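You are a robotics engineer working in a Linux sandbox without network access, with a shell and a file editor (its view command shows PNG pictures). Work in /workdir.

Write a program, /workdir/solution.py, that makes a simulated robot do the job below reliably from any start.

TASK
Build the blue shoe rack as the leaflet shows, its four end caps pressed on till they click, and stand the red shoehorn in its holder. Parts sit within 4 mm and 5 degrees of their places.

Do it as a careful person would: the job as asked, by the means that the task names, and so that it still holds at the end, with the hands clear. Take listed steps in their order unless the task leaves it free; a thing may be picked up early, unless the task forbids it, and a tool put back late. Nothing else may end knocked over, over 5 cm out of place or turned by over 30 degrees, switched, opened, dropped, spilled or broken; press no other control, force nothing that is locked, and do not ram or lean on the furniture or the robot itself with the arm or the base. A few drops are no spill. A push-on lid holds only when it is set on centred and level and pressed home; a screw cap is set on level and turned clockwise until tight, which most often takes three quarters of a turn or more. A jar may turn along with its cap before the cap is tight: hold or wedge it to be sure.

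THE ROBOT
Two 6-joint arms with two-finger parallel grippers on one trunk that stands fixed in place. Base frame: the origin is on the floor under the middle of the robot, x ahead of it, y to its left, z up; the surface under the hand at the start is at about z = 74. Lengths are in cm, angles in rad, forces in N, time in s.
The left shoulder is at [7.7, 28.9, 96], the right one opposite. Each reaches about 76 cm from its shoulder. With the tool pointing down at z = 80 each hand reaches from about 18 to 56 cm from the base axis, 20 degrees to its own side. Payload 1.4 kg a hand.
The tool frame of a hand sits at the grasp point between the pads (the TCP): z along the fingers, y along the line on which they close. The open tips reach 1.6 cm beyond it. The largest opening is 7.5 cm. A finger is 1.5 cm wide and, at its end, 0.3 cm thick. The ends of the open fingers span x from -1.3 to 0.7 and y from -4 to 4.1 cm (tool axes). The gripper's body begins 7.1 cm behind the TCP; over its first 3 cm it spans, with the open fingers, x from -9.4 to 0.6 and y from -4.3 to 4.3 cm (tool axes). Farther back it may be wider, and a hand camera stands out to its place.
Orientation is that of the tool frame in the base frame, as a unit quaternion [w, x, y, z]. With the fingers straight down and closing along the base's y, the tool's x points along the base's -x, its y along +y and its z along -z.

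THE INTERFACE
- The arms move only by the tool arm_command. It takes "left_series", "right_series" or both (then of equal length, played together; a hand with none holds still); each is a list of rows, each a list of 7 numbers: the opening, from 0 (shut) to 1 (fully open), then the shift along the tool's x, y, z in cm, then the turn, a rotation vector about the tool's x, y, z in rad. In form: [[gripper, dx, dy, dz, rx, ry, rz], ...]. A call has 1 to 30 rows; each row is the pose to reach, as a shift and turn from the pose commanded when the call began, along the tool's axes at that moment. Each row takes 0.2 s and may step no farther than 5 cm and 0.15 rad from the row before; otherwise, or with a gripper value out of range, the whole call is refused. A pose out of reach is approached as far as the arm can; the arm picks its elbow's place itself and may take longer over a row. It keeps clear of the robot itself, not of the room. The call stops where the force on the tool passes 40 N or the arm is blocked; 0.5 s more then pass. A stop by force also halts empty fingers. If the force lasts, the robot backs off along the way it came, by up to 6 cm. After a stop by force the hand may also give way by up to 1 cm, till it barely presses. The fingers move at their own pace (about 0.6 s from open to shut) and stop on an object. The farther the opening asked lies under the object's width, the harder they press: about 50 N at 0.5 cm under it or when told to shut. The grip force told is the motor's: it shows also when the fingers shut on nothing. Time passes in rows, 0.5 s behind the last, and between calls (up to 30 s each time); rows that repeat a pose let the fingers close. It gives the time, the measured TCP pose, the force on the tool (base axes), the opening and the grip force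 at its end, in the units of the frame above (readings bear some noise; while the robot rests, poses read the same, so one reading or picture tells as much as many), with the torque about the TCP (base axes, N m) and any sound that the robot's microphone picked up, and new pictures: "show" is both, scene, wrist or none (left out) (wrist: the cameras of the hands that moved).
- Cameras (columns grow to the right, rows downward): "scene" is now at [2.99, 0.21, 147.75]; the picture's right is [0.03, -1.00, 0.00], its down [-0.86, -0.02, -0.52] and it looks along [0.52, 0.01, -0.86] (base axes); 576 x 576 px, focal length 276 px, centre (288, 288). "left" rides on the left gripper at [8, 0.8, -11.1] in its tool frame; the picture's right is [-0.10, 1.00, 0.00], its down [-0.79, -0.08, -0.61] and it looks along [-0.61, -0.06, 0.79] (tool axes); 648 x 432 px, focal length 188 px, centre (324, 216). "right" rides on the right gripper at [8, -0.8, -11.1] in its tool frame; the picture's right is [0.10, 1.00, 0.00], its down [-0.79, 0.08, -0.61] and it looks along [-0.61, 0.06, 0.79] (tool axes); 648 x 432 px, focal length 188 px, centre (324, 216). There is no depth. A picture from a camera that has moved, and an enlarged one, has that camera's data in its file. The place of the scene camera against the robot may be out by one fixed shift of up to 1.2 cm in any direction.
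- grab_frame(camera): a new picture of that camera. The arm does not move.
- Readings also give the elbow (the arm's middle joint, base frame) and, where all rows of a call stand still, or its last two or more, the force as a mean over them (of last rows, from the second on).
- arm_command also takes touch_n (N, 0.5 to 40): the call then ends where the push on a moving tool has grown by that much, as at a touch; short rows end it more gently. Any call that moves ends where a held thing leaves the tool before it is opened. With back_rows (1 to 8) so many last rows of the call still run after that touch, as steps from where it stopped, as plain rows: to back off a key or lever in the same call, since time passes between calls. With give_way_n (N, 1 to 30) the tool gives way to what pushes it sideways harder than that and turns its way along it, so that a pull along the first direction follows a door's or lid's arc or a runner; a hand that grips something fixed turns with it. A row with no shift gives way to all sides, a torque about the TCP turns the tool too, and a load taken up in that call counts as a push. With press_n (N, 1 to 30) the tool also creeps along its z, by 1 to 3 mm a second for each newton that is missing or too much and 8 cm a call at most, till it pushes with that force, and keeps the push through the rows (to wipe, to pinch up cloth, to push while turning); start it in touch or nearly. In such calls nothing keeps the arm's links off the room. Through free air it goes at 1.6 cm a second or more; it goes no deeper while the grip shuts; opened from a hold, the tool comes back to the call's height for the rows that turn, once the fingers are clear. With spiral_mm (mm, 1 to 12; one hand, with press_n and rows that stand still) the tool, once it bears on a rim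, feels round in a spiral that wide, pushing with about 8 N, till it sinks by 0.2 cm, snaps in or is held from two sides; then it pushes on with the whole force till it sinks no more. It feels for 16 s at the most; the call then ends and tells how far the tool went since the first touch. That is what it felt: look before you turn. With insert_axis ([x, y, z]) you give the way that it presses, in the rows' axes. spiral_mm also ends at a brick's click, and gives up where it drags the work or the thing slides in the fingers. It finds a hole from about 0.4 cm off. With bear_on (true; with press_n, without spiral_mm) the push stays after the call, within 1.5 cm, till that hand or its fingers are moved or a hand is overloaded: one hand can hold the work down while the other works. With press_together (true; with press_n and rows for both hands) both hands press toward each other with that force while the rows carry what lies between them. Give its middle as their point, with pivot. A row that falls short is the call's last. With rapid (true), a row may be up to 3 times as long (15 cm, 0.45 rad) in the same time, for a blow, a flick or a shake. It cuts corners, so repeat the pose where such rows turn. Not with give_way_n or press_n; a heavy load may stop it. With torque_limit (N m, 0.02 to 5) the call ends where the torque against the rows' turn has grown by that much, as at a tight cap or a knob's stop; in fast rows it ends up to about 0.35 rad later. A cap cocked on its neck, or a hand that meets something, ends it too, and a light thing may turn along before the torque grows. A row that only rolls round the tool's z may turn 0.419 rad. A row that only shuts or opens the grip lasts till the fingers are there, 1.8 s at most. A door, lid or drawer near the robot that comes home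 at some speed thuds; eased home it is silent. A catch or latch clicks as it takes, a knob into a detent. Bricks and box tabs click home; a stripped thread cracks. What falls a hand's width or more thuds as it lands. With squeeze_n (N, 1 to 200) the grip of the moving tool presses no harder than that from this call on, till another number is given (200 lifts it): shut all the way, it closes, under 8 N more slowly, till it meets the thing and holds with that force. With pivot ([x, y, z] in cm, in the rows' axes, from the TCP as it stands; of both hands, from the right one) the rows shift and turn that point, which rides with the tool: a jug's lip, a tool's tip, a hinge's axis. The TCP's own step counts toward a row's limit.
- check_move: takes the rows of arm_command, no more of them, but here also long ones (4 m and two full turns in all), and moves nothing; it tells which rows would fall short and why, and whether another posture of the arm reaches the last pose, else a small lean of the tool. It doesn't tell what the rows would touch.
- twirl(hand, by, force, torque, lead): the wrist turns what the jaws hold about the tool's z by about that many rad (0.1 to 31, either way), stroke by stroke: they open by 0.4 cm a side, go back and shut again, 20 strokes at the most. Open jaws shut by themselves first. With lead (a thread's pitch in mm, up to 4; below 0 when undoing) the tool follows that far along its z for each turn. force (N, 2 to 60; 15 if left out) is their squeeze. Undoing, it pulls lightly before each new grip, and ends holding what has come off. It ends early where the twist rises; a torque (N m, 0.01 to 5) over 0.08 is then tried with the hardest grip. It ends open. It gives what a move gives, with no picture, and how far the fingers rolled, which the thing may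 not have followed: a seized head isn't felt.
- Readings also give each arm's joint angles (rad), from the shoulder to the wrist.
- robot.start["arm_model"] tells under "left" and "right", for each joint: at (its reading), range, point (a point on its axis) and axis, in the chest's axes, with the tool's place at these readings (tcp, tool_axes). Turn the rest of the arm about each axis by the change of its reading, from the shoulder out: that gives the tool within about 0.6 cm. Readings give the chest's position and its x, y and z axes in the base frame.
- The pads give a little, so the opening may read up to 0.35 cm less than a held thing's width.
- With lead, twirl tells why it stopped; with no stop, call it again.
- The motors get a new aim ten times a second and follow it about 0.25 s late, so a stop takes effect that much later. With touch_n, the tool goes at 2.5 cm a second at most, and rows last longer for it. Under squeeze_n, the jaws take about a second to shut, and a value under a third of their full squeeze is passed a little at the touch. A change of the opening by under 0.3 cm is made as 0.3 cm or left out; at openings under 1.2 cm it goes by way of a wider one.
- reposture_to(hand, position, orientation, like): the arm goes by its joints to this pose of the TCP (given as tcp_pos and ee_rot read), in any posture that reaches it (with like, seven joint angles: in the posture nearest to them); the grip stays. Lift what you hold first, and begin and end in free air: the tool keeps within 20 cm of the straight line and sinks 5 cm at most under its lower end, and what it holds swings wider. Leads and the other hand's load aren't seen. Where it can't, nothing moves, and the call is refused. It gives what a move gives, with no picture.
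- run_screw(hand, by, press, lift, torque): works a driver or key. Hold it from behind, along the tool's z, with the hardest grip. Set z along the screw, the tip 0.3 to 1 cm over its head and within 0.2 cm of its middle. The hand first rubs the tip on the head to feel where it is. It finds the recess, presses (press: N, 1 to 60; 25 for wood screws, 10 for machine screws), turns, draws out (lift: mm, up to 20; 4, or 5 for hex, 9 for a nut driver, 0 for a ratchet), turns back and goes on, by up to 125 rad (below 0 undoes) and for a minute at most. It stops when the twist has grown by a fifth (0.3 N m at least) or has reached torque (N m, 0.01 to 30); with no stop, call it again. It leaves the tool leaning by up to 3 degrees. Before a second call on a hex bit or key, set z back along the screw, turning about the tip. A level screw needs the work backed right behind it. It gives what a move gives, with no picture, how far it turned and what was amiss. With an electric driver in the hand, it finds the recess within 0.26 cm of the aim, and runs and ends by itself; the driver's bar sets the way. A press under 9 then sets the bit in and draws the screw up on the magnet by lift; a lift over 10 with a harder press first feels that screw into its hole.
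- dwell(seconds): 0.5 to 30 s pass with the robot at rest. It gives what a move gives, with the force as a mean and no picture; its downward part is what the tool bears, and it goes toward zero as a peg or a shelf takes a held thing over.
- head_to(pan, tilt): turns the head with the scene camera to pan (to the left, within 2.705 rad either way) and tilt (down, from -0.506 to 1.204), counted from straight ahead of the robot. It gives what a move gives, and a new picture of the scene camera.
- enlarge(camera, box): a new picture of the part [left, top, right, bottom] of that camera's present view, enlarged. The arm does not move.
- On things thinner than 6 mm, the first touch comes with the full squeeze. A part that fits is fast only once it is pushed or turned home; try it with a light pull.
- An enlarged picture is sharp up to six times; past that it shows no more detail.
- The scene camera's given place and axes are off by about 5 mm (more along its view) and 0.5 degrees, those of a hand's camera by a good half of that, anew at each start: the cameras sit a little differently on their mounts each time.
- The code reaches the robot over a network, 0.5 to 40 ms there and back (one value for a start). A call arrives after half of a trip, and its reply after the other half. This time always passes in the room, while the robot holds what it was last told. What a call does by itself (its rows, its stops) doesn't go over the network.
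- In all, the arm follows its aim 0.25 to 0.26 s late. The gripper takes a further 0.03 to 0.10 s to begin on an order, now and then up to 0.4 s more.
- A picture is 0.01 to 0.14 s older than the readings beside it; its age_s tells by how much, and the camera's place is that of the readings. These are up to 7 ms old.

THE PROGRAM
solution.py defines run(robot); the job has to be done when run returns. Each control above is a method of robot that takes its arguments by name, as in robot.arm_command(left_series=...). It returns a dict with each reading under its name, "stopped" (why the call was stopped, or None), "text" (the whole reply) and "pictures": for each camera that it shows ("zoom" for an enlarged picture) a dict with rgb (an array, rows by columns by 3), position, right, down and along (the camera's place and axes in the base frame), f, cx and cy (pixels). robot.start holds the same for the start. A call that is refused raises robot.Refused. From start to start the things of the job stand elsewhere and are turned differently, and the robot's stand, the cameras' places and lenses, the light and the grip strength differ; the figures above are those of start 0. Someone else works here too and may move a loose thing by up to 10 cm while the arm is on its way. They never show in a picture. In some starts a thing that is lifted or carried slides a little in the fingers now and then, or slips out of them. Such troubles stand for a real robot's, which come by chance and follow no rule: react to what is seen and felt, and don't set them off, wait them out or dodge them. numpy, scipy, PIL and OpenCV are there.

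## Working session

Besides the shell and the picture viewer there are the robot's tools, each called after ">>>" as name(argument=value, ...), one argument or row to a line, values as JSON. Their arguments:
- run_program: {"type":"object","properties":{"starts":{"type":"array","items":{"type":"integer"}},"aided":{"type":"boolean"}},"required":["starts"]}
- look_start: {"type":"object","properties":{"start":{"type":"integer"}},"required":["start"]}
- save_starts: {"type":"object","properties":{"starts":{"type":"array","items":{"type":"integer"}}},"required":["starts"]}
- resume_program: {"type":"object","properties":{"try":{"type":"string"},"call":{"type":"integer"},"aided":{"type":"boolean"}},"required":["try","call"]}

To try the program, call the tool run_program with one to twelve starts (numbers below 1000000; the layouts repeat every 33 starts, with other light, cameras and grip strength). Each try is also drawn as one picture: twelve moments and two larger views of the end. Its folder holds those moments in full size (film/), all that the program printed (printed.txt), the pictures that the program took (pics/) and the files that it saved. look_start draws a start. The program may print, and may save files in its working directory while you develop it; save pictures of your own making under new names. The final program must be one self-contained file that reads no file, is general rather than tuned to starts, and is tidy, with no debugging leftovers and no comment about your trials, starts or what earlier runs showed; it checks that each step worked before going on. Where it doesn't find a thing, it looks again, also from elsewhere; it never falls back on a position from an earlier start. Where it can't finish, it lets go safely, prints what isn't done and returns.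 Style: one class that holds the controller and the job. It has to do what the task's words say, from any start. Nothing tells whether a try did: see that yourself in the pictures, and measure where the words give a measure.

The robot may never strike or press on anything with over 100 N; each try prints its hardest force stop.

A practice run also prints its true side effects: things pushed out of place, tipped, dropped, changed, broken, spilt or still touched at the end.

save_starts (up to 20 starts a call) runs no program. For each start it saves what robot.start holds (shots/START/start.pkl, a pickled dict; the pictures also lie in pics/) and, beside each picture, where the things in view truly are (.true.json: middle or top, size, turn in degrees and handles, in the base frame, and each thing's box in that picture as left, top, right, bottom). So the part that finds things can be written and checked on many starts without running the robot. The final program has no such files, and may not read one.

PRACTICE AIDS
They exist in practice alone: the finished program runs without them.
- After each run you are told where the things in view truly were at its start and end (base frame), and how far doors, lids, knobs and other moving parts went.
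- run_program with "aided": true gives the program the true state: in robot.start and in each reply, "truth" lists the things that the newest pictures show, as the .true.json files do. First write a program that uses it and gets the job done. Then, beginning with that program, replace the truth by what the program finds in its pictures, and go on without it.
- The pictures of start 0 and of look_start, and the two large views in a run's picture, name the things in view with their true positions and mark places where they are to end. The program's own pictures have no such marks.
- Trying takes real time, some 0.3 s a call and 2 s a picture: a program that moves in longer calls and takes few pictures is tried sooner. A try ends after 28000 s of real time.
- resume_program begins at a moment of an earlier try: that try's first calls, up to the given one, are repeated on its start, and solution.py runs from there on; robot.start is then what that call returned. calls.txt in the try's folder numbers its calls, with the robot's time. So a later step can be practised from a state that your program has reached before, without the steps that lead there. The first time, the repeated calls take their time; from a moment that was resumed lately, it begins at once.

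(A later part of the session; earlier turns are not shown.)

```bash
cd /workdir && sed -n 481,661p src/f_job.py
```

```text
            self.settle(arm, over(kind.depth + 0.5) @ inv(part.T), 0.3)
        raise Setback("the %s would not go into its seat" % kind.name)

    def press(self, arm):
        """Presses straight down, harder and harder, until something clicks or the force is reached.

        The arm bends aside under the load, so each push is aimed against what it has strayed so far.
        """
        start, against = arm.T, np.zeros(6)
        for depth in np.arange(0.4, 7.5, 0.4):
            self.follow(arm, [raised(start @ step(against), -depth)], trust=0)
            level = raised(start, arm.T[2, 3] - start[2, 3])
            if self.clicked or arm.force[2] > self.PRESS or self.reply["stopped"] or size(gap(start, arm.T)[:3]) > 1.8:
                break
            against = (against - 0.7 * gap(level, arm.T)) * (depth + 0.8) / (depth + 0.4)
        self.move(arm, raised(level, 0.2), 0.6, trust=0)

    def press_from_above(self, arm, cap):
        """Presses on the top of a cap with the tips of the shut fingers."""
        self.set_fingers(arm, 0)
        touch = pose(apply(cap.world(), (0, 0, CAP_HEIGHT)), arm.T[:3, :3]) @ pose((-0.4, 0, -1.65))
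        self.settle(arm, raised(touch, 0.4), 0.2)
        self.press(arm)
        self.move(arm, arm.T @ BACK_OFF)

    def fetch(self, kind, goal):
        """Picks up a loose part of a kind with a grip that suits the goal, by way of the table if need be."""
        if kind in (FRAMES, CAPS):
            self.look_for(kind)
        parts = [part for part in self.loose(kind) if self.miss(part, goal) < 3] or self.loose(kind)
        self.need(parts, "no %s is to be seen" % kind.name)
        plan = min((self.plans(part, [goal])[0] for part in parts), key=lambda plan: plan.cost)
        if plan.cost > 9 and kind in (FRAMES, CAPS):
            cost, detour = min((self.stopover(part, [goal]) for part in parts), key=lambda way: way[0])
            if cost < plan.cost + 4 and np.isfinite(cost):
                self.shift(detour)
                plan = self.plans(detour.part, [goal])[0]
        self.need(np.isfinite(plan.cost), "no %s can be brought to its seat" % kind.name)
        self.pick(plan)
        return plan.arm

    def fit_part(self, seat):
        """Takes a loose part to a seat of the rack, and checks that it sits there."""
        kind = seat.kind
        arm = next((arm for arm in self.arms if arm.held), None) or self.fetch(kind, self.place_of(seat) @ kind.release)
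        part, self.clicked = arm.held, False
        self.insert(arm, seat)
        if kind is CAPS and not self.clicked:
            self.press(arm)
        self.let_go(arm, self.foot)
        self.check_seat(arm, part, seat)
        for _ in range(3):
            if kind is CAPS and not self.clicked:
                self.press_from_above(arm, part)
                self.check_seat(arm, part, seat)
        self.need(self.clicked if kind is CAPS else self.miss(part, self.place_of(seat)) < 0.35, "the %s does not sit" % kind.name)
        seat.part = part

    def check_seat(self, arm, part, seat):
        """Finds a part that has been let go at its seat."""
        part.put(self.place_of(seat), self.foot)
        self.belief.doubt(part, (0.1, 0.1, 0.2, 0.01, 0.01, 0.01), afresh=True)
        if part.kind is HORNS:
            self.belief.doubt(part, self.LEANING, part.world())
        self.jolt(1)
        if not self.watch(arm, part):
            self.jolt(4)
            if not self.watch(arm, part) and not self.clicked:
                self.lose(part)
                raise Setback("the %s is not at its seat" % part.kind.name)

    # ------------------------------------------------------------ the steps

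    def skeleton(self, T, *kinds):
        """The foot with its parts of some kinds, as they would stand if it lay at the pose T."""
        return [Body(T, FOOT)] + [Body(place, kind.shape) for kind in kinds for place in self.places_for(kind, T)]

    def places_for(self, kind, T):
        return [T @ seat.T for seat in self.seats if seat.kind is kind]

    def foot_goals(self, middle, spread):
        """Poses for the foot round a middle (x, y, yaw), the best first, each with the small parts that are in its way."""
        offsets = np.array(list(itertools.product(np.linspace(-1.5, 1.5, 15), repeat=3)))
        offsets = offsets[size(offsets) < 1.6]
        x, y, yaw = (middle + offsets * spread).T
        goals, small = flat(x, y, TABLE, yaw), self.loose(FRAMES) + self.loose(CAPS)
        points, radii = apply(goals, FOOT.balls[:, :3]), FOOT.balls[:, 3]
        fixed = Room([body for body in self.things if body not in [self.foot, *small]] + self.scenery)
        space = (fixed.distance(points) - radii).min(1)
        outside = [np.maximum(np.abs(apply(inv(goals), part.hull())[..., :2]) - [14.8, 11.2], 0) for part in small]
        in_way = np.array([np.minimum(size(out).min(1), (Room([part]).distance(points) - radii).min(1)) < 2
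                           for part, out in zip(small, outside)]).reshape(-1, len(goals))
        ranks = size(offsets) ** 2 + 1.5 * in_way.sum(0) + np.maximum(4 - space, 0)
        return [(goals[k], list(itertools.compress(small, in_way[:, k]))) for k in np.argsort(ranks) if space[k] > 1.5][:25]

    def foot_plans(self):
        """Moves that bring the foot toward the work place: it is turned in two stages if need be, and its way is cleared first."""
        work = flat(*self.WORK[:2], TABLE, self.WORK[2])
        halfway = self.WORK + (0, 0, yaw_of(inv(work) @ self.foot.T) / 2)
        for middle, spread in ((self.WORK, self.WORK_RANGE), (halfway, self.WORK_RANGE * (2.5, 2, 1))):
            for goal, blockers in self.foot_goals(middle, spread):
                plan = self.plans(self.foot, [goal], without=blockers)[0]
                if plan.arm and blockers:
                    yield self.clear_away(blockers[0], goal if middle is self.WORK else work, Body(goal, FOOT))
                elif plan.arm:
                    yield plan

    def place_foot(self):
        """Brings the foot to where both arms reach all its seats."""
        for _ in range(10):
            offset = np.r_[self.foot.T[:2, 3] - self.WORK[:2], wrap(yaw_of(self.foot.T) - self.WORK[2])]
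            if size(offset / self.WORK_RANGE) < 1.8:
                return
            plan = next(filter(None, self.foot_plans()), None)
            self.need(plan, "the foot cannot be brought within reach")
            self.shift(plan)
        raise Setback("the foot does not stay within reach")

    def clear_away(self, part, T, *imagined):
        """A plan that lays a frame or a cap where it is handy for a rack at the pose T."""
        rack = self.skeleton(T, POSTS, *[FRAMES] * (part.kind is CAPS))
        return self.stopover(part, self.places_for(part.kind, T), [*rack, *imagined])[1]

    def attempt(self, action, *arguments):
        """Tries an action until it works, with a new look at the table after each setback."""
        for tries in range(1, TRIES + 1):
            try:
                if tries > 1:
                    self.review()
                return action(*arguments)
            except Setback as setback:
                print("Setback:", setback)
                if tries == TRIES:
                    raise

    def make_way(self):
        """Moves frames and caps that the growing rack would put out of reach."""
        for part in self.loose(FRAMES) + self.loose(CAPS):
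            rack = self.skeleton(self.foot.T, POSTS, *[FRAMES] * (part.kind is CAPS))
            if self.handiness(part, rack, self.loose(POSTS)) > max(self.handiness(part) + 2, 6):
                plan = self.clear_away(part, self.foot.T)
                if plan:
                    self.shift(plan)

    def build(self):
        if not self.foot:
            self.survey()
        if not self.seated(RAILS):
            self.attempt(self.place_foot)
        for seats in self.steps.values():
            kind, untouched = seats[0].kind, not any(seat.part for seat in seats)
            if kind is POSTS and untouched:
                self.attempt(self.make_way)
            if kind in (FRAMES, CAPS) and untouched:
                self.attempt(self.review)
            base = self.arms[kind is not RAILS].base
            for seat in sorted(seats, key=lambda seat: -size(self.place_of(seat)[:3, 3] - base)):
                if not seat.part:
                    self.attempt(self.fit_part, seat)
        self.park()

    def give_up(self, reason):
        """Lets go safely, takes the hands clear, and tells what is not done."""
        missing = [name for name, seats in self.steps.items() if not all(seat.part for seat in seats)]
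        print("Not finished: %s. Not done: %s." % (reason, ", ".join(missing)))
        for arm in self.arms:
            with contextlib.suppress(Setback, self.robot.Refused):
                if arm.held:
                    self.put_away(arm)
        with contextlib.suppress(Setback, self.robot.Refused):
            self.park()

    def work(self):
        try:
            self.build()
        except (Setback, self.robot.Refused) as trouble:
            self.give_up(trouble)


def run(robot):
    ShoeRack(robot).work()
```

```bash
cd /workdir && cat src/a_geom.py src/b_shapes.py
```

```text
"""Builds the blue shoe rack of the leaflet and stands the shoehorn in its holder.

Every part is found by fitting its outline to the camera pictures, and is steered to its seat by
what the cameras see. Lengths are in cm, angles in rad, poses are 4 x 4 matrices.
"""
import contextlib
import itertools
import re
from collections import namedtuple

import cv2
import numpy as np
from scipy import ndimage
from scipy.linalg import block_diag
from scipy.sparse import csgraph, csr_matrix
from scipy.spatial import ConvexHull
from scipy.spatial.transform import Rotation

TABLE = 74.0
UP = np.array([0.0, 0.0, 1.0])


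# ---------------------------------------------------------------- poses

def turn(vector):
    return Rotation.from_rotvec(vector).as_matrix()


def spin(axis, angle):
    """Turns about a coordinate axis, for an array of angles."""
    angle = np.asarray(angle, float)
    R = np.zeros(angle.shape + (3, 3))
    i, j = (axis + 1) % 3, (axis + 2) % 3
    R[..., axis, axis] = 1
    R[..., i, i] = R[..., j, j] = np.cos(angle)
    R[..., j, i], R[..., i, j] = np.sin(angle), -np.sin(angle)
    return R


def pose(place=(0, 0, 0), axes=np.eye(3)):
    place = np.asarray(place, float)
    T = np.zeros(np.broadcast_shapes(place.shape[:-1], axes.shape[:-2]) + (4, 4))
    T[..., :3, :3], T[..., :3, 3], T[..., 3, 3] = axes, place, 1
    return T


def turned(axis, angle):
    return pose(axes=spin(axis, angle))


def flat(x, y, z, yaw=0.0):
    return pose(np.stack(np.broadcast_arrays(x, y, z), -1), spin(2, yaw))


def inv(T):
    return np.linalg.inv(T)


def apply(T, points):
    """Points in the frame of pose T (or of each of many poses), taken to the frame that T is in."""
    points = np.asarray(points, float)
    return points @ np.swapaxes(T[..., :3, :3], -1, -2) + (T[:3, 3] if T.ndim == 2 else T[..., None, :3, 3])


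def step(twist):
    return pose(twist[..., :3], turn(twist[..., 3:]))


def gap(A, B):
    """The shift and turn from pose A to pose B, in A's axes."""
    D = inv(A) @ B
    return np.concatenate([D[..., :3, 3], Rotation.from_matrix(D[..., :3, :3]).as_rotvec()], -1)


def between(A, B, shift, angle):
    """Poses that lead straight from A to B, B included, in steps of at most a shift and an angle."""
    way = gap(A, B)
    count = int(max(size(way[:3]) / shift, size(way[3:]) / angle)) + 1
    return list(A @ step(np.outer(np.arange(1, count + 1) / count, way)))


def adjoint(T):
    """Takes small shifts and turns of the frame T to the frame that T is in."""
    R = T[:3, :3]
    return np.block([[R, np.cross(T[:3, 3], R.T).T], [np.zeros((3, 3)), R]])


def shifted(T, by):
    return pose(T[..., :3, 3] + by, T[..., :3, :3])


def raised(T, by):
    return shifted(T, np.multiply.outer(by, UP))


def yaw_of(T):
    return np.arctan2(T[..., 1, 0], T[..., 0, 0])


def wrap(angle):
    return (angle + np.pi) % (2 * np.pi) - np.pi


def size(v):
    return np.linalg.norm(v, axis=-1)


def unit(v):
    return np.asarray(v, float) / np.maximum(size(v), 1e-9)[..., None]


def tool(place, yaw=0.0, tilt=0.0):
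    """A tool pose with the fingers down, leaning by tilt toward the heading yaw, closing across it."""
    return pose(place, spin(2, yaw) @ spin(1, -np.asarray(tilt)) @ np.diag([-1.0, 1.0, -1.0]))


def degrees(first, last, by):
    return np.radians(np.arange(first, last + by / 2, by))

# ---------------------------------------------------------------- shapes

def corners(low, high):
    return np.array(list(itertools.product(*zip(low, high))), float)


def prism(z0, z1, radius, sides=12):
    a = np.arange(sides) * 2 * np.pi / sides
    return np.array([[radius * np.cos(t), radius * np.sin(t), z] for z in (z0, z1) for t in a])


def faces(points):
    """The planes that bound the convex hull of the points."""
    return np.unique(np.round(ConvexHull(points).equations, 5), axis=0)


class Shape:
    """A rigid thing: its colour, the edges that pictures show of it, and the blocks that it fills.

    boxes, rods (along z) and solids hide what is behind them; boxes, rods, rings and lines give edges.
    It counts as seen where the share match of its edges is found.
    """

    def __init__(self, colour, blocks=(), boxes=(), rods=(), rings=(), lines=(), solids=(), spacing=0.3, match=0.58):
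        self.colour, self.spacing, self.match, self.rods = colour, spacing, match, list(rods)
        self.blocks, self.boxes = (np.array(b, float).reshape(-1, 2, 3) for b in (blocks, boxes))
        self.solids = [corners(*box) for box in self.boxes] + [np.array(s, float) for s in solids]
        self.solids += [prism(z0, z1, 0.97 * radius) for z0, z1, radius in rods]
        self.planes = [faces(solid) for solid in self.solids]
        self.hull = np.vstack(self.solids)
        self.middle = (self.hull.min(0) + self.hull.max(0)) / 2
        self.radius = size(self.hull - self.middle).max()
        found = [self.box_edges(box) for box in self.boxes]
        found += [self.line(*ends) for ends in lines] + [self.ring(*ring) for ring in rings]
        self.edges = np.vstack(found + [np.zeros((0, 6))])
        self.edges = self.edges[np.unique(np.round(self.edges[:, :3], 2), axis=0, return_index=True)[1]]
        self.balls = np.vstack([self.balls_in(*block) for block in self.blocks] + [np.zeros((0, 4))])

    @staticmethod
    def balls_in(low, high):
        """Balls (x, y, z, radius) that fill a block."""
        radius = (high - low).min() / 2
        rows = [np.linspace(a + radius, b - radius, int(np.ceil((b - a - 2 * radius) / max(radius, 1.2) - 1e-6)) + 1)
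                for a, b in zip(low, high)]
        return np.array([(*centre, radius) for centre in itertools.product(*rows)])

    def line(self, a, b):
        a, b = np.array(a, float), np.array(b, float)
        n = max(1, int(np.linalg.norm(b - a) / self.spacing))
        points = a + np.outer((np.arange(n) + 0.5) / n, b - a)
        return np.hstack([points, np.tile(unit(b - a), (n, 1))])

    def ring(self, x, y, z, radius):
        a = np.linspace(0, 2 * np.pi, max(12, int(10 * radius / self.spacing)), endpoint=False)
        return np.stack([x + radius * np.cos(a), y + radius * np.sin(a), z + 0 * a, -np.sin(a), np.cos(a), 0 * a], 1)

    def box_edges(self, box):
        """Those stretches of a box's edges that are edges of the whole shape."""
        found = []
        for a, b in itertools.combinations(corners(*box), 2):
            if np.count_nonzero(a != b) == 1:
                edge, (u, v) = self.line(a, b), np.eye(3)[a == b] * 0.02
                probes = edge[:, None, None, :3] + np.array([u + v, u - v, v - u, -u - v])[:, None]
                inside = ((probes > self.boxes[:, 0]) & (probes < self.boxes[:, 1])).all(3).any(2)
                found.append(edge[inside.sum(1) % 2 == 1])
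        return np.vstack(found)

    def outline(self, eye):
        """Points and directions of all edges, with the rods' flanks as seen from the eye."""
        found, reach, heading = [self.edges], np.hypot(*eye[:2]), np.arctan2(eye[1], eye[0])
        for z0, z1, radius in self.rods:
            for side in (-1, 1) if reach > 1.3 * radius else ():
                a = heading + side * np.arccos(radius / reach)
                x, y = radius * np.cos(a), radius * np.sin(a)
                found.append(self.line((x, y, z0), (x, y, z1)))
        return np.vstack(found)


def notched_bar(x, inward, low, high):
    """The boxes of a bar along y at x whose four notches open upward and toward inward."""
    back, front = sorted((x, x - 1.285 * inward)), sorted((x, x + 1.285 * inward))
    ends = [-11.17] + [y + side * 0.72 for y in NOTCHES for side in (-1, 1)] + [11.17]
    floor = high - NOTCH_DEPTH
    boxes = [[(back[0], -11.17, low), (back[1], 11.17, high)], [(front[0], -11.17, low), (front[1], 11.17, floor)]]
    return boxes + [[(front[0], a, floor), (front[1], b, high)] for a, b in zip(ends[::2], ends[1::2])]


def rectangle(x0, x1, y0, y1, z):
    loop = [(x0, y0, z), (x1, y0, z), (x1, y1, z), (x0, y1, z)]
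    return list(zip(loop, loop[1:] + loop[:1]))


def column(z0, z1, radius):
    return [(-radius, -radius, z0), (radius, radius, z1)]


def chain(points):
    return list(zip(points, points[1:]))


def comb(x):
    """The boxes of one of the two combs in which the rails come."""
    ends = [-12.56] + [y + side * 0.775 for y in TRAY_SLOTS for side in (-1, 1)] + [12.56]
    teeth = [[(x - 0.775, a, 1.35), (x + 0.775, b, 2.08)] for a, b in zip(ends[::2], ends[1::2])]
    return teeth + [[(x - 0.775, -12.56, 0), (x + 0.775, 12.56, 1.35)]]


def horn_shape():
    """A square stem that flares into a thin blade, hollow toward +x. Each slice gives its height, rim and back."""
    slices = [(0, 0.4, 0.89, -0.4, 0.89), (4.93, 0.4, 0.89, -0.4, 0.89), (8.0, 0.43, 1.4, -0.32, 0),
              (11.08, 0.58, 1.82, -0.17, 0), (12.5, 0.64, 1.95, -0.13, 0), (13.66, 0.62, 1.83, -0.1, 0),
              (14.6, 0.42, 1.43, -0.1, 0), (15.05, 0.14, 0.68, -0.1, 0)]
    rims, backs = ([[(row[k], side * row[k + 1], row[0]) for row in slices] for side in (-1, 1)] for k in (1, 3))
    lines = chain(rims[0] + rims[1][::-1]) + [back[:2] for back in backs] + chain(backs[0][2:])
    solids = [[rail[k] for rail in rims + backs for k in (n, n + 1)] for n in range(len(slices) - 1)]
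    return Shape("red", [[(-0.4, -0.89, 0), (0.4, 0.89, 7)], [(-0.3, -1.9, 7), (0.6, 1.9, 15)]],
                 lines=lines + rectangle(-0.4, 0.4, -0.89, 0.89, 0), solids=solids, match=0.45)


def finger_shape(side):
    slices = [(1.65, -0.6, 0.28), (0.3, -1.8, 0.45), (-0.9, -3.0, 0.85), (-5, -9.3, 2.9), (-6.3, -9.3, 2.9)]
    solids = [[(x, side * y, z) for z, back, thick in part for x in (0.7, back) for y in (0, thick)]
              for part in (slices[:3], slices[2:])]
    outline = [(0.99, 1.29, -3.3), (0.61, 0.745, -0.9), (0.78, 0.4, 0.3), (0.65, 0.277, 1.6), (0.65, 0, 1.6),
               (-0.43, 0, 1.6), (-1.62, 0, 0.3), (-2.39, 0, -0.9), (-3.6, 0, -2.8)]
    return Shape("grey", solids=solids, lines=chain([(x, side * y, z) for x, y, z in outline]), spacing=0.12)


NOTCHES = (-6.0, -2.0, 2.0, 6.0)
SPAN, PITCH, SLOT = 13.5, 9.8, (15.8, -4.0)
FOOT_TOP, FRAME_TOP, NOTCH_DEPTH, FLOOR, STAND_FLOOR = 3.6, 2.6, 1.3, 0.8, 0.6
POST_LENGTH, SHOULDER, RAIL_HALF, RAIL_RADIUS, CAP_HEIGHT = 19.1, 15.0, 13.35, 0.65, 2.08
TRAY_SLOTS = (np.arange(8) - 3.5) * 3.1
STAND_SLOTS = (np.arange(5) - 2) * 4.7
HOLES = [(x, y) for x in (-SPAN, SPAN) for y in (-PITCH, PITCH)]

CROSSBARS = [[(1.285 - SPAN, y - 1.045, 0.09), (SPAN - 1.285, y + 1.045, 1.17)] for y in (-PITCH, PITCH)]
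HOLDER = [(SPAN + 1.285, -5.56, 0.09), (16.71, -2.44, 3.52)]
FOOT = Shape("blue", [[(x - 1.3, -11.2, 0), (x + 1.3, 11.2, FOOT_TOP)] for x in (-SPAN, SPAN)] + CROSSBARS + [HOLDER],
             boxes=notched_bar(SPAN, -1, 0.09, 3.57) + notched_bar(-SPAN, 1, 0.09, 3.57) + CROSSBARS + [HOLDER],
             rings=[(x, y, FOOT_TOP, 0.85) for x, y in HOLES],
             lines=rectangle(SLOT[0] - 0.485, SLOT[0] + 0.485, SLOT[1] - 0.985, SLOT[1] + 0.985, 3.54))
FRAME = Shape("blue", [(-1.3, -11.2, 0), (1.3, 11.2, FRAME_TOP)], boxes=notched_bar(0, -1, 0.02, 2.58),
              rings=[(0, y, z, 0.65) for y in (-PITCH, PITCH) for z in (0, FRAME_TOP)])
RAIL = Shape("grey", column(-RAIL_HALF, RAIL_HALF, RAIL_RADIUS), rods=[(-RAIL_HALF, RAIL_HALF, RAIL_RADIUS)],
             rings=[(0, 0, z, RAIL_RADIUS) for z in (-RAIL_HALF, RAIL_HALF)])
POST = Shape("grey", [column(0, SHOULDER, 0.78), column(SHOULDER, POST_LENGTH, 0.61)],
             rods=[(0, SHOULDER, 0.78), (SHOULDER, POST_LENGTH - 0.25, 0.61)],
             rings=[(0, 0, 0, 0.78), (0, 0, SHOULDER, 0.78), (0, 0, POST_LENGTH, 0.38)])
CAP = Shape("blue", column(0, CAP_HEIGHT, 1.0), rods=[(0, 1.76, 1.0)], spacing=0.15,
            rings=[(0, 0, 0, 1.0), (0, 0, 1.76, 1.0), (0, 0, CAP_HEIGHT, 0.695)],
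            solids=[np.vstack([prism(0, 1.76, 0.97), prism(0, CAP_HEIGHT, 0.67)])])
HORN = horn_shape()
TRAY_BARS = [[(-8.725, a, 0), (8.725, b, 0.85)] for a, b in ((-12.56, -11.18), (11.18, 12.56))]
TRAY = Shape("wood", [[(x - 0.775, -12.56, 0), (x + 0.775, 12.56, 2.08)] for x in (-9.5, 9.5)] + TRAY_BARS,
             boxes=comb(-9.5) + comb(9.5) + TRAY_BARS)
STAND_BOX = [(-11.4, -2.4, 0), (11.4, 2.4, 2.97)]
STAND = Shape("wood", STAND_BOX, boxes=STAND_BOX)
HAND = Shape("grey", solids=[corners((-9.4, -4.4, -8.4), (0.8, 4.4, -6.0)), prism(-18, -8, 3.0) - [4.4, 0, 0]])
FINGERS = [finger_shape(side) for side in (-1, 1)]
```

```bash
cd /workdir && cat src/c_fit.py
```

```text
# ---------------------------------------------------------------- fitting shapes to pictures

class Body:
    """A pose relative to a parent (or to the room), with the shape that rides on it."""

    def __init__(self, T, shape=None, parent=None, kind=None):
        self.T, self.shape, self.parent, self.kind, self.slots = T, shape, parent, kind, None

    def world(self):
        return self.parent.world() @ self.T if self.parent else self.T

    def middle(self):
        return apply(self.world(), self.shape.middle)

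    def hull(self):
        return apply(self.world(), self.shape.hull)

    def lineage(self):
        return [self] + (self.parent.lineage() if self.parent else [])

    def put(self, T, parent=None):
        """Sets the pose in the room, and what the body moves with from now on."""
        self.T, self.parent = inv(parent.world()) @ T if parent else T, parent

    def basis(self):
        """How the pose moves with the body's estimated numbers."""
        return np.eye(6)

    def nudge(self, by):
        self.T = self.T @ step(by)


class Belief:
    """The joint covariance of all that is estimated: the poses of things and cameras, and the arms' errors."""

    def __init__(self):
        self.P, self.bodies = np.zeros((0, 0)), []

    def add(self, body, spread=(0,) * 6):
        body.slots = len(self.P) + np.arange(len(spread))
        self.P = block_diag(self.P, np.diag(np.square(spread)))
        self.bodies.append(body)
        return body

    def fade(self, slots, kept):
        self.P[slots] *= kept
        self.P[:, slots] *= kept

    def doubt(self, body, spread, frame=None, afresh=False):
        """Adds doubt of three shifts and three turns, in the axes of frame or else level about the body's middle."""
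        slots = body.slots[-6:]
        if afresh:
            self.fade(slots, 0)
        A = adjoint(inv(body.world()) @ (pose(body.middle()) if frame is None else frame)) * spread
        self.P[np.ix_(slots, slots)] += A @ A.T

    def attach(self, body, parent):
        """Lets the body, where it is now, move with another parent."""
        M, back = np.eye(len(self.P)), inv(body.world())
        M[body.slots] = 0
        for sign, nodes in ((1, body.lineage()), (-1, parent.lineage() if parent else [])):
            for node in nodes:
                M[np.ix_(body.slots, node.slots)] += sign * adjoint(back @ node.world()) @ node.basis()
        self.P = M @ self.P @ M.T
        body.put(body.world(), parent)

    def basis(self, bodies):
        G = np.zeros((6 * len(bodies), len(self.P)))
        for k, body in enumerate(bodies):
            G[6 * k:6 * k + 6, body.slots] = body.basis()
        return G

    def update(self, G, spread, offset, information):
        gain = self.P @ G.T
        change = gain @ np.linalg.solve(spread, offset)
        self.P -= gain @ np.linalg.solve(np.eye(len(G)) + information @ spread, information) @ gain.T
        self.P = (self.P + self.P.T) / 2
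        for body in self.bodies:
            body.nudge(change[body.slots])


class View:
    """A picture, the body of the camera that took it, and the bodies and balls that may block its sight."""

    def __init__(self, picture, camera, solids=(), balls=np.zeros((0, 4))):
        self.camera, self.solids, self.balls, self.f = camera, list(solids), balls, float(picture["f"])
        self.centre = np.array([picture["cx"], picture["cy"]], float) - 0.5
        self.rgb = cv2.GaussianBlur(np.asarray(picture["rgb"], np.float32), (0, 0), 0.7)
        self.size = np.array(self.rgb.shape[1::-1])
        self.balanced = self.rgb / self.grey_cast()
        self.maps = {}

    def grey_cast(self):
        pixels = self.rgb[::4, ::4].reshape(-1, 3) + 1
        tint = pixels / pixels.mean(1, keepdims=True)
        grey = (np.ptp(tint, axis=1) < 0.45) & (tint[:, 2] < 1.1) & (pixels.mean(1) > 0.5 * pixels.mean())
        return np.median(tint[grey], axis=0).astype(np.float32) if grey.sum() > 50 else np.ones(3, np.float32)

    def colour(self, name):
        """How much each pixel has of a colour: about 0 for none and 1 for the full colour."""
        if name not in self.maps:
            r, g, b = np.moveaxis(self.balanced, 2, 0)
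            total = r + g + b + 25
            if name == "blue":
                self.maps[name] = (b - r) / total / 0.3
            elif name == "red":
                self.maps[name] = (r - 2 * g + b) / total / 0.4
            elif name == "wood":
                self.maps[name] = (np.minimum(r - b, 2.5 * (g - b))) / total / 0.2
            else:
                self.maps[name] = np.log(total) / 0.7
        return self.maps[name]

    def project(self, points):
        local = apply(inv(self.camera.world()), points)
        depth = np.maximum(local[..., 2], 0.5)
        return self.centre + self.f * local[..., :2] / depth[..., None], local[..., 2]

    def rays(self, pixels):
        local = np.concatenate([(np.asarray(pixels, float) - self.centre) / self.f, np.ones(np.shape(pixels)[:-1] + (1,))], -1)
        return unit(local @ self.camera.world()[:3, :3].T)

    def on_level(self, pixels, z):
        eye, rays = self.camera.world()[:3, 3], self.rays(pixels)
        return eye + rays * ((z - eye[2]) / np.minimum(rays[..., 2:], -1e-3))

    def shows(self, pixels, border=3):
        return ((pixels > border) & (pixels < self.size - 1 - border)).all(-1)

    def in_sight(self, body):
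        """Whether most of a body is in the picture, with no other thing in front of it."""
        points = apply(body.world(), body.shape.balls[:, :3])
        others = [other for other in self.solids if other.lineage()[-1] is not body.lineage()[-1]]
        covered = hidden(self.camera.world()[:3, 3], points, others, self.balls)
        return (self.shows(self.project(points)[0]) & ~covered).mean() > 0.6

    @staticmethod
    def sample(image, pixels):
        grid = np.ascontiguousarray(pixels, np.float32).reshape(len(pixels), -1, 2)
        found = cv2.remap(image, grid, None, cv2.INTER_LINEAR, borderMode=cv2.BORDER_REPLICATE)
        return found.reshape(pixels.shape[:-1] + image.shape[2:])

    def edge_maps(self, name, blur):
        """The strength of a colour's edges for six directions, widened by blur pixels."""
        if (name, blur) not in self.maps:
            image = cv2.GaussianBlur(self.colour(name), (0, 0), max(0.6, 0.3 * blur))
            scale = max(1.0, 0.4 * blur) / 8
            gx, gy = cv2.Sobel(image, cv2.CV_32F, 1, 0, scale=scale), cv2.Sobel(image, cv2.CV_32F, 0, 1, scale=scale)
            size = np.hypot(gx, gy) + 1e-6
            strength = np.tanh(size / 0.1)
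            self.maps[name, blur] = np.stack([
                cv2.GaussianBlur(strength * (((gx * np.cos(a) + gy * np.sin(a)) / size) ** 4 - 0.2), (0, 0), blur)
                for a in np.arange(6, dtype=np.float32) * np.float32(np.pi / 6)])
        return self.maps[name, blur]

    def silhouette(self, bodies, border=0):
        """The pixels that the bodies cover, and those within a border of cm round them."""
        mask = np.zeros(self.rgb.shape[:2], np.uint8)
        for body in bodies:
            for solid in body.shape.solids:
                pixels, depth = self.project(apply(body.world(), solid))
                if depth.min() > 1:
                    outline = cv2.convexHull(np.rint(pixels).astype(np.int32))
                    cv2.fillConvexPoly(mask, outline, 1)
                    cv2.polylines(mask, [outline], True, 1, max(1, int(2 * border * self.f / depth.mean())))
        return mask > 0


def hidden(eye, points, bodies, balls):
    """Which points have one of the balls, or a solid of the bodies, between them and the eye."""
    rays, far = unit(points - eye), size(points - eye)

    def behind(centres, radii):
        along = np.clip(rays @ (centres - eye).T, 0, far[:, None])
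        return (size(centres - eye) ** 2 - 2 * along * (rays @ (centres - eye).T) + along ** 2 < radii ** 2).any(1)

    covered = behind(balls[:, :3], balls[:, 3])
    for body in bodies:
        near = np.flatnonzero(behind(body.middle()[None], body.shape.radius) & ~covered)
        back = inv(body.world())
        start, way = apply(back, eye), (rays[near] * (far[near, None] - 0.12)) @ back[:3, :3].T
        for planes in body.shape.planes if len(near) else ():
            height, slope = planes[:, :3] @ start + planes[:, 3] + 0.002, way @ planes[:, :3].T
            at = -height / np.where(np.abs(slope) < 1e-9, 1e-9, slope)
            covered[near] |= np.where(slope < 0, at, 0).max(1) < np.where(slope >= 0, at, 1).min(1).clip(max=1)
    return covered


class Fit:
    """Moves bodies and cameras, within their doubt, until the targets' edges lie on edges in the pictures."""
    MODEL_ERROR = np.array([0.008, 0.008, 0.008, 0.0004, 0.0004, 0.0004])
    rng = np.random.default_rng(0)

    def __init__(self, belief, views, targets):
        self.belief, self.views, self.targets = belief, views, targets
        nodes = [node for body in targets + [view.camera for view in views] for node in body.lineage()]
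        self.free = [node for node in dict.fromkeys(nodes) if node.slots is not None]
        self.prior = [body.T for body in self.free]
        self.basis = belief.basis(self.free)
        self.spread = self.basis @ belief.P @ self.basis.T + np.diag(np.tile(self.MODEL_ERROR ** 2, len(self.free)))
        self.stiffness, self.information = np.linalg.inv(self.spread), 0 * self.spread
        self.matches = []

    def offset(self):
        return np.concatenate([gap(T, body.T) for T, body in zip(self.prior, self.free)])

    def move(self, by):
        for k, body in enumerate(self.free):
            body.T = body.T @ step(by[6 * k:6 * k + 6])

    def undo(self):
        for T, body in zip(self.prior, self.free):
            body.T = T

    def accept(self):
        offset = self.offset()
        self.undo()
        self.belief.update(self.basis, self.spread, offset, self.information)

    def solve(self, *wanted):
        """Refines the poses, as they are or else after coarse searches, and keeps the best match of the wanted."""
        results = []
        for searched in (False, True, True):
            self.undo()
            (self.search() if searched else self).refine()
            shares, away = [self.share(body) for body in wanted], self.offset()
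            score = np.mean(shares) + self.share() - 0.002 * away @ self.stiffness @ away
            results.append((score, [body.T for body in self.free], self.information, self.matches))
            if min(shares) > 0.84:
                break
        _, poses, self.information, self.matches = max(results, key=lambda result: result[0])
        for body, T in zip(self.free, poses):
            body.T = T
        return self

    def share(self, *bodies):
        """The share of the visible edge points, of these targets or of all, that lie on an edge in the pictures."""
        found = [good for body, good in self.matches if body in bodies or not bodies]
        return sum(good.sum() for good in found) / max(sum(map(len, found)), 12)

    def visible_edges(self):
        for view in self.views:
            eye = view.camera.world()[:3, 3]
            for body in self.targets:
                T = body.world()
                edges = body.shape.outline(apply(inv(T), eye))
                pixels, depth = view.project(apply(T, edges[:, :3]))
                edges = edges[view.shows(pixels) & (depth > 2)]
                points = apply(T, edges[:, :3])
                across = size(np.cross(unit(points - eye), edges[:, 3:] @ T[:3, :3].T))
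                solids = dict.fromkeys(view.solids + [body]) if view.solids else ()
                edges = edges[~hidden(eye, points, solids, view.balls) & (across > 0.2)]
                if len(edges):
                    yield view, body, edges

    def linearise(self, view, body, edges):
        """Pixels, image normals and depths of edge points, and how the pixels move with the free poses."""
        T, C = body.world(), view.camera.world()
        points = apply(T, edges[:, :3])
        pixels, depth = view.project(points)
        slope = (view.f * C[:3, :2].T - (pixels - view.centre)[:, :, None] * C[:3, 2]) / depth[:, None, None]
        along = unit(np.einsum("nij,nj->ni", slope, edges[:, 3:] @ T[:3, :3].T))
        motion = np.zeros((len(points), 2, len(self.spread)))
        for k, node in enumerate(self.free):
            sign = (node in body.lineage()) - (node in view.camera.lineage())
            if sign:
                N = node.world()
                lever = np.cross((points - N[:3, 3])[:, None], slope)
                motion[:, :, 6 * k:6 * k + 6] = sign * np.concatenate([slope @ N[:3, :3], lever @ N[:3, :3]], 2)
        return pixels, along[:, ::-1] * [-1, 1], depth, motion

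    def search(self):
        """A coarse random search over the free poses, on ever sharper edge maps."""
        mean, covariance = -self.offset(), self.spread
        for _ in range(6):
            sets = []
            for view, body, edges in self.visible_edges():
                pixels, normals, _, motion = self.linearise(view, body, edges[self.rng.permutation(len(edges))[:200]])
                width = np.sqrt(((motion @ covariance) * motion).sum((1, 2)).mean())
                sets.append((view, body, pixels, normals, motion, width))
            if all(width < 2 for *_, width in sets):
                break
            trials = self.rng.multivariate_normal(mean, covariance, 1500, method="eigh").astype(np.float32)
            trials[0] = 0
            away = trials + self.offset()
            score = -0.3 * ((away @ self.stiffness) * away).sum(1)
            for view, body, pixels, normals, motion, width in sets:
                blur = 1.5 if width < 7 else 3 if width < 16 else 6
                moves = trials @ motion.reshape(-1, len(mean)).T.astype(np.float32)
                at = np.clip(np.rint(pixels + moves.reshape(len(trials), -1, 2)), 0, view.size - 1).astype(int)
                way = np.rint(np.arctan2(normals[:, 1], normals[:, 0]) / (np.pi / 6)).astype(int) % 6
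                score += view.edge_maps(body.shape.colour, blur)[way, at[..., 1], at[..., 0]].sum(1) * max(1, blur / 2)
            best = trials[np.argsort(-score)[:40]]
            centre = best[:8].mean(0)
            self.move(centre)
            mean, covariance = 0 * mean, 1.5 * (best - centre).T @ (best - centre) / len(best) + 0.02 * covariance
        return self

    @staticmethod
    def nearby_edges(view, colour, pixels, normals, reach):
        """For each point, the offsets along its normal and the strengths of the three best edges."""
        offsets = np.arange(-reach - 1, reach + 1.01, 0.5)
        grid = pixels[:, None] + offsets[None, :, None] * normals[:, None]
        along = normals[:, None, ::-1] * [-1, 1]
        profile = sum(view.sample(view.rgb, grid + s * along) for s in (-1, 0, 1)) / 3
        change = np.linalg.norm(profile[:, 2:] - profile[:, :-2], axis=2)
        level = np.linalg.norm(profile[:, 1:-1], axis=2) + 40
        left, mid, right = change[:, :-2], change[:, 1:-1], change[:, 2:]
        strength = np.where((mid > left) & (mid >= right) & view.shows(grid[:, 2:-2], 1), mid / level[:, 1:-1], 0)
        if colour != "grey":
            tint = ndimage.maximum_filter1d(view.sample(view.colour(colour), grid), 9, axis=1)
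            strength = strength * np.clip(4 * tint[:, 2:-2] - 0.8, 0, 1)
        where = offsets[2:-2] + 0.25 * (left - right) / np.minimum(left - 2 * mid + right, -1e-6)
        best = np.argsort(-strength, axis=1)[:, :3]
        return np.take_along_axis(where, best, 1), np.take_along_axis(strength, best, 1)

    def refine(self):
        for reach in (5, 3, 2.5):
            sets, owners, self.matches = [], [], []
            for view, body, edges in self.visible_edges():
                owners.append(body)
                pixels, normals, depth, motion = self.linearise(view, body, edges)
                scale = view.f / depth
                wide = reach * max(1.0, np.median(scale) / 20)
                where, strength = self.nearby_edges(view, body.shape.colour, pixels, normals, np.ceil(wide))
                noise = np.hypot(0.4, 0.025 * scale)
                sets.append((np.einsum("ni,nik->nk", normals, motion), where, strength, noise, wide + 0 * noise))
            if not sets:
                break
            J, where, strength, noise, wide = (np.concatenate(column) for column in zip(*sets))
            trust = np.clip((strength - 0.015) / 0.05, 0, 1) * np.sqrt(strength / (strength[:, :1] + 1e-9))
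            pull, by = self.stiffness @ self.offset(), np.zeros(len(self.spread))
            for share in (0.5, 0.35, 0.25, 0.15, 0, 0):
                miss = where - (J @ by)[:, None]
                weights = trust / (1 + (miss / np.maximum(1.5 * noise, share * wide)[:, None]) ** 2) ** 2
                pick = weights.argmax(1)[:, None]
                weight = 0.25 * weights.max(1) / noise ** 2
                self.information = J.T @ (J * weight[:, None])
                wanted = J.T @ (weight * np.take_along_axis(where, pick, 1)[:, 0])
                by = np.linalg.solve(self.information + self.stiffness, wanted - pull)
            self.move(by)
            good = ((np.abs(where - (J @ by)[:, None]) < 2.2 * noise[:, None]) & (strength > 0.025)).any(1)
            self.matches = list(zip(owners, np.split(good, np.cumsum([len(columns[0]) for columns in sets]))))
        return self
```

```bash
cd /workdir && cat src/d_kin.py src/e_find.py
```

```text
# ---------------------------------------------------------------- the arms

class Arm(Body):
    """One arm: its kinematics, the errors of its readings as learnt so far, and the true pose T of its tool.

    The joints are base turn, shoulder, elbow, wrist pitch, wrist swing and roll. The errors are a shift and turn
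    of the base, joint offsets, the joints' sag under weight, a shift and turn of the tool, and a passing rest.
    """
    UPPER, FORE, WRIST, TIP = 26.4, np.array([-6.0, 0, 24.5]), 7.2, np.array([4.4, 0, 16.8])
    BASE, JOINTS, SAG, TOOL, REST = (slice(k, k + 6) for k in range(0, 30, 6))
    SPREAD = np.array([[0.3, 0.3, 0.3, 0.008, 0.008, 0.008], [0.035] * 6, [0, 0.003, 0.003, 0.008, 0.008, 0.004],
                       [0.25, 0.25, 0.25, 0.015, 0.015, 0.015], [0.1, 0.1, 0.1, 0.003, 0.003, 0.003]]).ravel()
    PLAY = np.array([0.008, 0.012, 0.016, 0.028, 0.025, 0.025])
    STRIDE, WIDEST = np.array([45.0, 45, 40, 26, 22, 12]), 7.5

    def __init__(self, side, model):
        super().__init__(np.eye(4), HAND)
        self.side, self.sign = side, 1 if side == "right" else -1
        self.base = np.array([6.0, -30.0 * self.sign, 96.0])
        self.low, self.high = np.delete(np.array(model["range"]), 2, 0).T
        self.errors = np.zeros(30)
        self.errors[self.SAG] = 0, 0, 0, 0.014, 0.014, 0
        self.fingers = [Body(np.eye(4), shape, self) for shape in FINGERS]
        self.camera = Body(np.eye(4), parent=self)
        self.read, self.width, self.opening, self.force, self.held = np.eye(4), 0.0, self.WIDEST, np.zeros(3), None
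        self.aim, self.park = np.eye(4), self.inverse(tool((36, -31 * self.sign, 114), 0, 0.95))[0]

    def links(self, q):
        """Tool poses, and the points and axes of the joints, for joint angles of shape (..., 6)."""
        q, s = np.asarray(q, float), self.sign
        A = spin(2, s * q[..., 0])
        shoulder = self.base + 2 * A[..., 0]
        elbow = shoulder + self.UPPER * (A @ spin(1, q[..., 1]))[..., 2]
        wrist = elbow + A @ spin(1, q[..., 1] + q[..., 2]) @ self.FORE
        W = A @ spin(1, q[..., 1:4].sum(-1))
        swing = wrist + self.WRIST * W[..., 2]
        R = W @ spin(0, s * (q[..., 4] - np.pi / 2)) @ spin(2, s * q[..., 5])
        points = np.stack([self.base + 0 * shoulder, shoulder, elbow, wrist, swing, swing], -2)
        axes = np.stack([s * A[..., 2], A[..., 1], A[..., 1], A[..., 1], s * W[..., 0], s * R[..., 2]], -2)
        return pose(swing + R @ self.TIP, R), points, axes

    def forward(self, q):
        return self.links(q)[0]

    def inverse(self, T):
        """Joint angles for tool poses of shape (..., 4, 4), and how far they keep from their limits."""
        R, s = T[..., :3, :3], self.sign
        swing = T[..., :3, 3] - R @ self.TIP - self.base
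        heading = np.arctan2(swing[..., 1], swing[..., 0])
        local = spin(2, -heading) @ R
        lean = -np.arcsin(np.clip(local[..., 1, 2], -1, 1))
        pitch = np.arctan2(local[..., 0, 2], local[..., 2, 2]) % (2 * np.pi)
        rest = spin(0, -lean) @ spin(1, -pitch) @ local
        out = np.hypot(swing[..., 0], swing[..., 1]) - 2 - self.WRIST * np.sin(pitch)
        up = swing[..., 2] - self.WRIST * np.cos(pitch)
        fore = np.linalg.norm(self.FORE)
        cosine = (out ** 2 + up ** 2 - self.UPPER ** 2 - fore ** 2) / (2 * self.UPPER * fore)
        bend = np.arccos(np.clip(cosine, -1, 1))
        shoulder = np.arctan2(out, up) - np.arctan2(fore * np.sin(bend), self.UPPER + fore * np.cos(bend))
        elbow = bend - np.arctan2(self.FORE[0], self.FORE[2])
        q = np.stack([s * heading, shoulder, elbow, pitch - shoulder - elbow, np.pi / 2 + s * lean,
                      s * np.arctan2(rest[..., 1, 0], rest[..., 0, 0])], -1)
        room = np.minimum(q - self.low, self.high - q).min(-1)
        return q, np.minimum(room, np.where(cosine < 1, bend - 0.25, 0.75 - cosine))

    def weight_torques(self, q):
        T, points, axes = self.links(q)
        hand = T[..., :3, 3] + T[..., :3, :3] @ [-4.4, 0, -10]
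        shoulder, elbow, wrist, swing = np.moveaxis(points[..., 1:5, :], -2, 0)
        masses = [(1.5, (shoulder + elbow) / 2, 2), (1.0, (elbow + wrist) / 2, 3), (0.45, wrist, 4), (0.4, swing, 5),
                  (0.7, hand, 6)]
        return sum((axes * np.cross(place[..., None, :] - points, -0.098 * mass * UP)).sum(-1) * (np.arange(6) < joints)
                   for mass, place, joints in masses)

    def joint_errors(self, q):
        return self.errors[self.JOINTS] + self.errors[self.SAG] * self.weight_torques(q)

    def end_errors(self):
        return (pose(self.base) @ step(self.errors[self.BASE]) @ pose(-self.base),
                step(self.errors[self.TOOL]) @ step(self.errors[self.REST]))

    def true_pose(self, read):
        q, (before, after) = self.inverse(read)[0], self.end_errors()
        return before @ self.forward(q + self.joint_errors(q)) @ inv(self.forward(q)) @ read @ after

    def read_pose(self, T):
        """What the readings show when the tool truly is at the poses T."""
        before, after = self.end_errors()
        q = self.inverse(inv(before) @ T @ inv(after))[0]
        return self.forward(q - self.joint_errors(q - self.joint_errors(q)))

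    def basis(self):
        q = self.inverse(self.read)[0]
        T, points, axes = self.links(q)
        joints = np.hstack([np.cross(axes, T[:3, 3] - points) @ T[:3, :3], axes @ T[:3, :3]]).T
        return np.hstack([adjoint(inv(T) @ pose(self.base)), joints, joints * self.weight_torques(q), np.eye(6), np.eye(6)])

    def nudge(self, by):
        wanted = self.T @ step(self.basis() @ by)
        self.errors += by
        self.errors[self.REST] += gap(self.true_pose(self.read), wanted)
        self.T = self.true_pose(self.read)

    def take_readings(self, reply, belief):
        w, *xyz = reply[self.side + "_ee_rot"]
        read = pose(reply[self.side + "_tcp_pos"], Rotation.from_quat([*xyz, w]).as_matrix())
        moved = gap(self.read, read)
        way = size(moved[:3]) / 40 + size(moved[3:]) / 1.5
        if way > 0.002:
            kept, slots = np.exp(-way), self.slots[self.REST]
            self.errors[self.REST] *= kept
            belief.fade(slots, kept)
            belief.P[slots, slots] += (1 - kept ** 2) * self.SPREAD[self.REST] ** 2 + (0.15 * self.SPREAD[self.REST]) ** 2
        self.read, self.T = read, self.true_pose(read)
        self.width, self.force = reply[self.side + "_gripper_width"], np.array(reply[self.side + "_contact_force"])
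        for side, finger in zip((-1, 1), self.fingers):
            finger.T = pose((0, side * self.width / 2, 0))

    def allow_for_trailing(self, share):
        """Moves aim, the readings that the present command is expected to give, toward the actual readings."""
        self.aim = self.aim @ step(share * gap(self.aim, self.read))

    def joints(self):
        return self.inverse(self.T)[0]

    @staticmethod
    def finger_balls(opening):
        """Balls (x, y, z, radius) in the tool's frame that fill the fingers."""
        slices = [(1.5, -0.6, 0.3), (0.9, -1.2, 0.38), (0.3, -1.8, 0.48), (-0.5, -2.7, 0.72), (-1.5, -3.9, 1.1),
                  (-2.7, -5.7, 1.7), (-4.0, -7.7, 2.3), (-5.3, -9.3, 2.9)]
        return np.array([(x, side * (opening + thick) / 2, z, thick / 2) for z, back, thick in slices for side in (-1, 1)
                         for x in np.linspace(0.7 - thick / 2, back + thick / 2, 3 if z > 0.5 else 5)])

    def body_balls(self, q):
        """The centres, for joint angles of shape (n, 6), and the radii of balls that fill the hand and the arm."""
        T, points, axes = self.links(q)
        hand = np.array([(x, y, -7.3, 1.9) for x in (-0.7, -4.3, -7.9) for y in (-3, 0, 3)]
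                        + [(-4.4, 0, -11, 3.1), (-4.4, 0, -14.5, 3.1), (8.3, -0.8 * self.sign, -11.4, 1.5)]
                        + [(x, 0, -11.6, 1.1) for x in (0, 2, 4, 6)])
        shoulder, elbow, wrist, swing = np.moveaxis(points[:, 1:5], 1, 0)
        links = [swing, swing - 4.2 * self.sign * axes[:, 4], wrist] + [wrist + k / 5 * (elbow - wrist) for k in range(1, 6)]
        links += [elbow + k / 4 * (shoulder - elbow) for k in (1, 2)]
        return np.concatenate([apply(T, hand[:, :3]), np.stack(links, 1)], 1), np.r_[hand[:, 3], 4.2, 3.8, [5.0] * 8]

    def balls(self, q):
        """Balls (x, y, z, radius) in the room that fill the arm at the joint angles q."""
        (centres, radii), fingers = self.body_balls(q[None]), self.finger_balls(self.width)
        return np.vstack([np.c_[centres[0], radii], np.c_[apply(self.forward(q), fingers[:, :3]), fingers[:, 3]]])

    def hand_balls(self):
        """Balls in the tool's frame that fill the fingers and what they hold."""
        if not self.held:
            return np.vstack([self.finger_balls(self.width), self.finger_balls(self.opening)])
        load = self.held.shape.balls
        return np.vstack([self.finger_balls(self.width), np.c_[apply(self.held.T, load[:, :3]), load[:, 3]]])


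# ---------------------------------------------------------------- finding things on the table

class Chart:
    """A picture laid out on the table's plane: rows go along x, columns along y."""
    CELL = 0.4
    GRID = np.stack(np.meshgrid(np.arange(16, 92, CELL), np.arange(-70, 66, CELL), indexing="ij"), -1)

    def __init__(self, view, known):
        self.view = view
        self.covered = view.silhouette(known, 0.25)

    def laid_out(self, image, height):
        """The image's values at a height over the table, and where they are free to be seen."""
        pixels, depth = self.view.project(np.dstack([self.GRID, np.full(self.GRID.shape[:2], TABLE + height)]))
        free = self.view.shows(pixels) & (depth > 2) & (View.sample(self.covered.astype(np.float32), pixels) < 0.5)
        return View.sample(image, pixels), free

    def stencil(self, shape, T):
        """Weights that favour the shape's colour on its footprint and the lack of it a little way off."""
        half = int((size(apply(T, shape.hull)[:, :2]).max() + 3) / self.CELL)
        inside = np.zeros((2 * half + 1,) * 2, np.uint8)
        for block in shape.blocks:
            cells = apply(T, corners(*block))[:, 1::-1] / self.CELL + half
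            cv2.fillConvexPoly(inside, cv2.convexHull(np.rint(16 * cells).astype(np.int32)), 1, shift=4)
        away = ndimage.distance_transform_edt(1 - inside) * self.CELL
        around = (away > 1.2) & (away < 2.4)
        return (inside / inside.sum() - around / around.sum()).astype(np.float32)

    def places(self, shape, rest, yaws, count):
        """The likeliest poses, with their scores, of a shape that lies on the table in the pose rest."""
        tint, free = self.laid_out(self.view.colour(shape.colour), apply(rest, shape.middle)[2])
        tint = np.where(free, np.clip(1.5 * tint - 0.3, 0, 1), 0.15).astype(np.float32)
        scores = np.stack([cv2.filter2D(tint, -1, self.stencil(shape, turned(2, yaw) @ rest)) for yaw in yaws])
        best, found = scores.max(0), []
        for _ in range(count):
            cell = np.unravel_index(best.argmax(), best.shape)
            found.append((best[cell], flat(*self.GRID[cell], TABLE, yaws[scores[:, cell[0], cell[1]].argmax()]) @ rest))
            best[size(self.GRID - self.GRID[cell]) < max(2.0, 0.25 * shape.radius)] = -1
        return found

    def wall(self, start):
        """The dark line in which the table meets a wall to the right of y = start, as a pose on that line."""
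        light, free = self.laid_out(self.view.colour("grey"), 0)
        rows = np.flatnonzero(np.abs(self.GRID[:, 0, 0] - 55) < 28)
        xs, ys = self.GRID[rows, 0, 0] - 45, self.GRID[0, :, 1]
        dip = np.minimum(np.roll(light, 6, 1), np.roll(light, -6, 1)) - ndimage.uniform_filter(light, 3)
        dip = np.where(ndimage.minimum_filter(free, 5), np.tanh(dip / 0.5), 0)
        lines = [(y, yaw) for y in ys[ys < start] for yaw in degrees(-15, 15, 0.5)]
        cells = np.rint((np.array([y + xs * np.tan(yaw) for y, yaw in lines]) - ys[0]) / self.CELL).astype(int)
        scores = dip[rows, cells.clip(0, len(ys) - 1)].mean(1)
        y, yaw = lines[scores.argmax()]
        return scores.max(), flat(45, y, TABLE, yaw)

    def leaflet(self):
        """The middle of the near edge of the largest white sheet, as a pose, and half the length of that edge."""
        light, free = self.laid_out(self.view.colour("grey"), 0)
        ahead = np.abs(self.GRID[..., 1]) < 40
        excess = light - np.median(light[free & ahead & (self.GRID[..., 0] > 45)])
        white = ahead & (excess > 0.55 * np.percentile(excess[free & ahead], 97))
        patches = ndimage.label(ndimage.binary_closing(ndimage.binary_opening(white, np.ones((2, 5))), np.ones((5, 13))))[0]
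        sheet = patches == np.bincount(patches[patches > 0], minlength=1).argmax()
        columns = np.flatnonzero(sheet.any(0))
        xs, ys = self.GRID[sheet.argmax(0)[columns], columns].T
        slope = np.median((xs[20:] - xs[:-20]) / (ys[20:] - ys[:-20]))
        x = np.percentile(xs - slope * ys, 30)
        first, last = ys[np.abs(xs - slope * ys - x) < 3][[0, -1]]
        return flat(x + slope * (first + last) / 2, (first + last) / 2, TABLE, -np.arctan(slope)), (last - first) / 2
```

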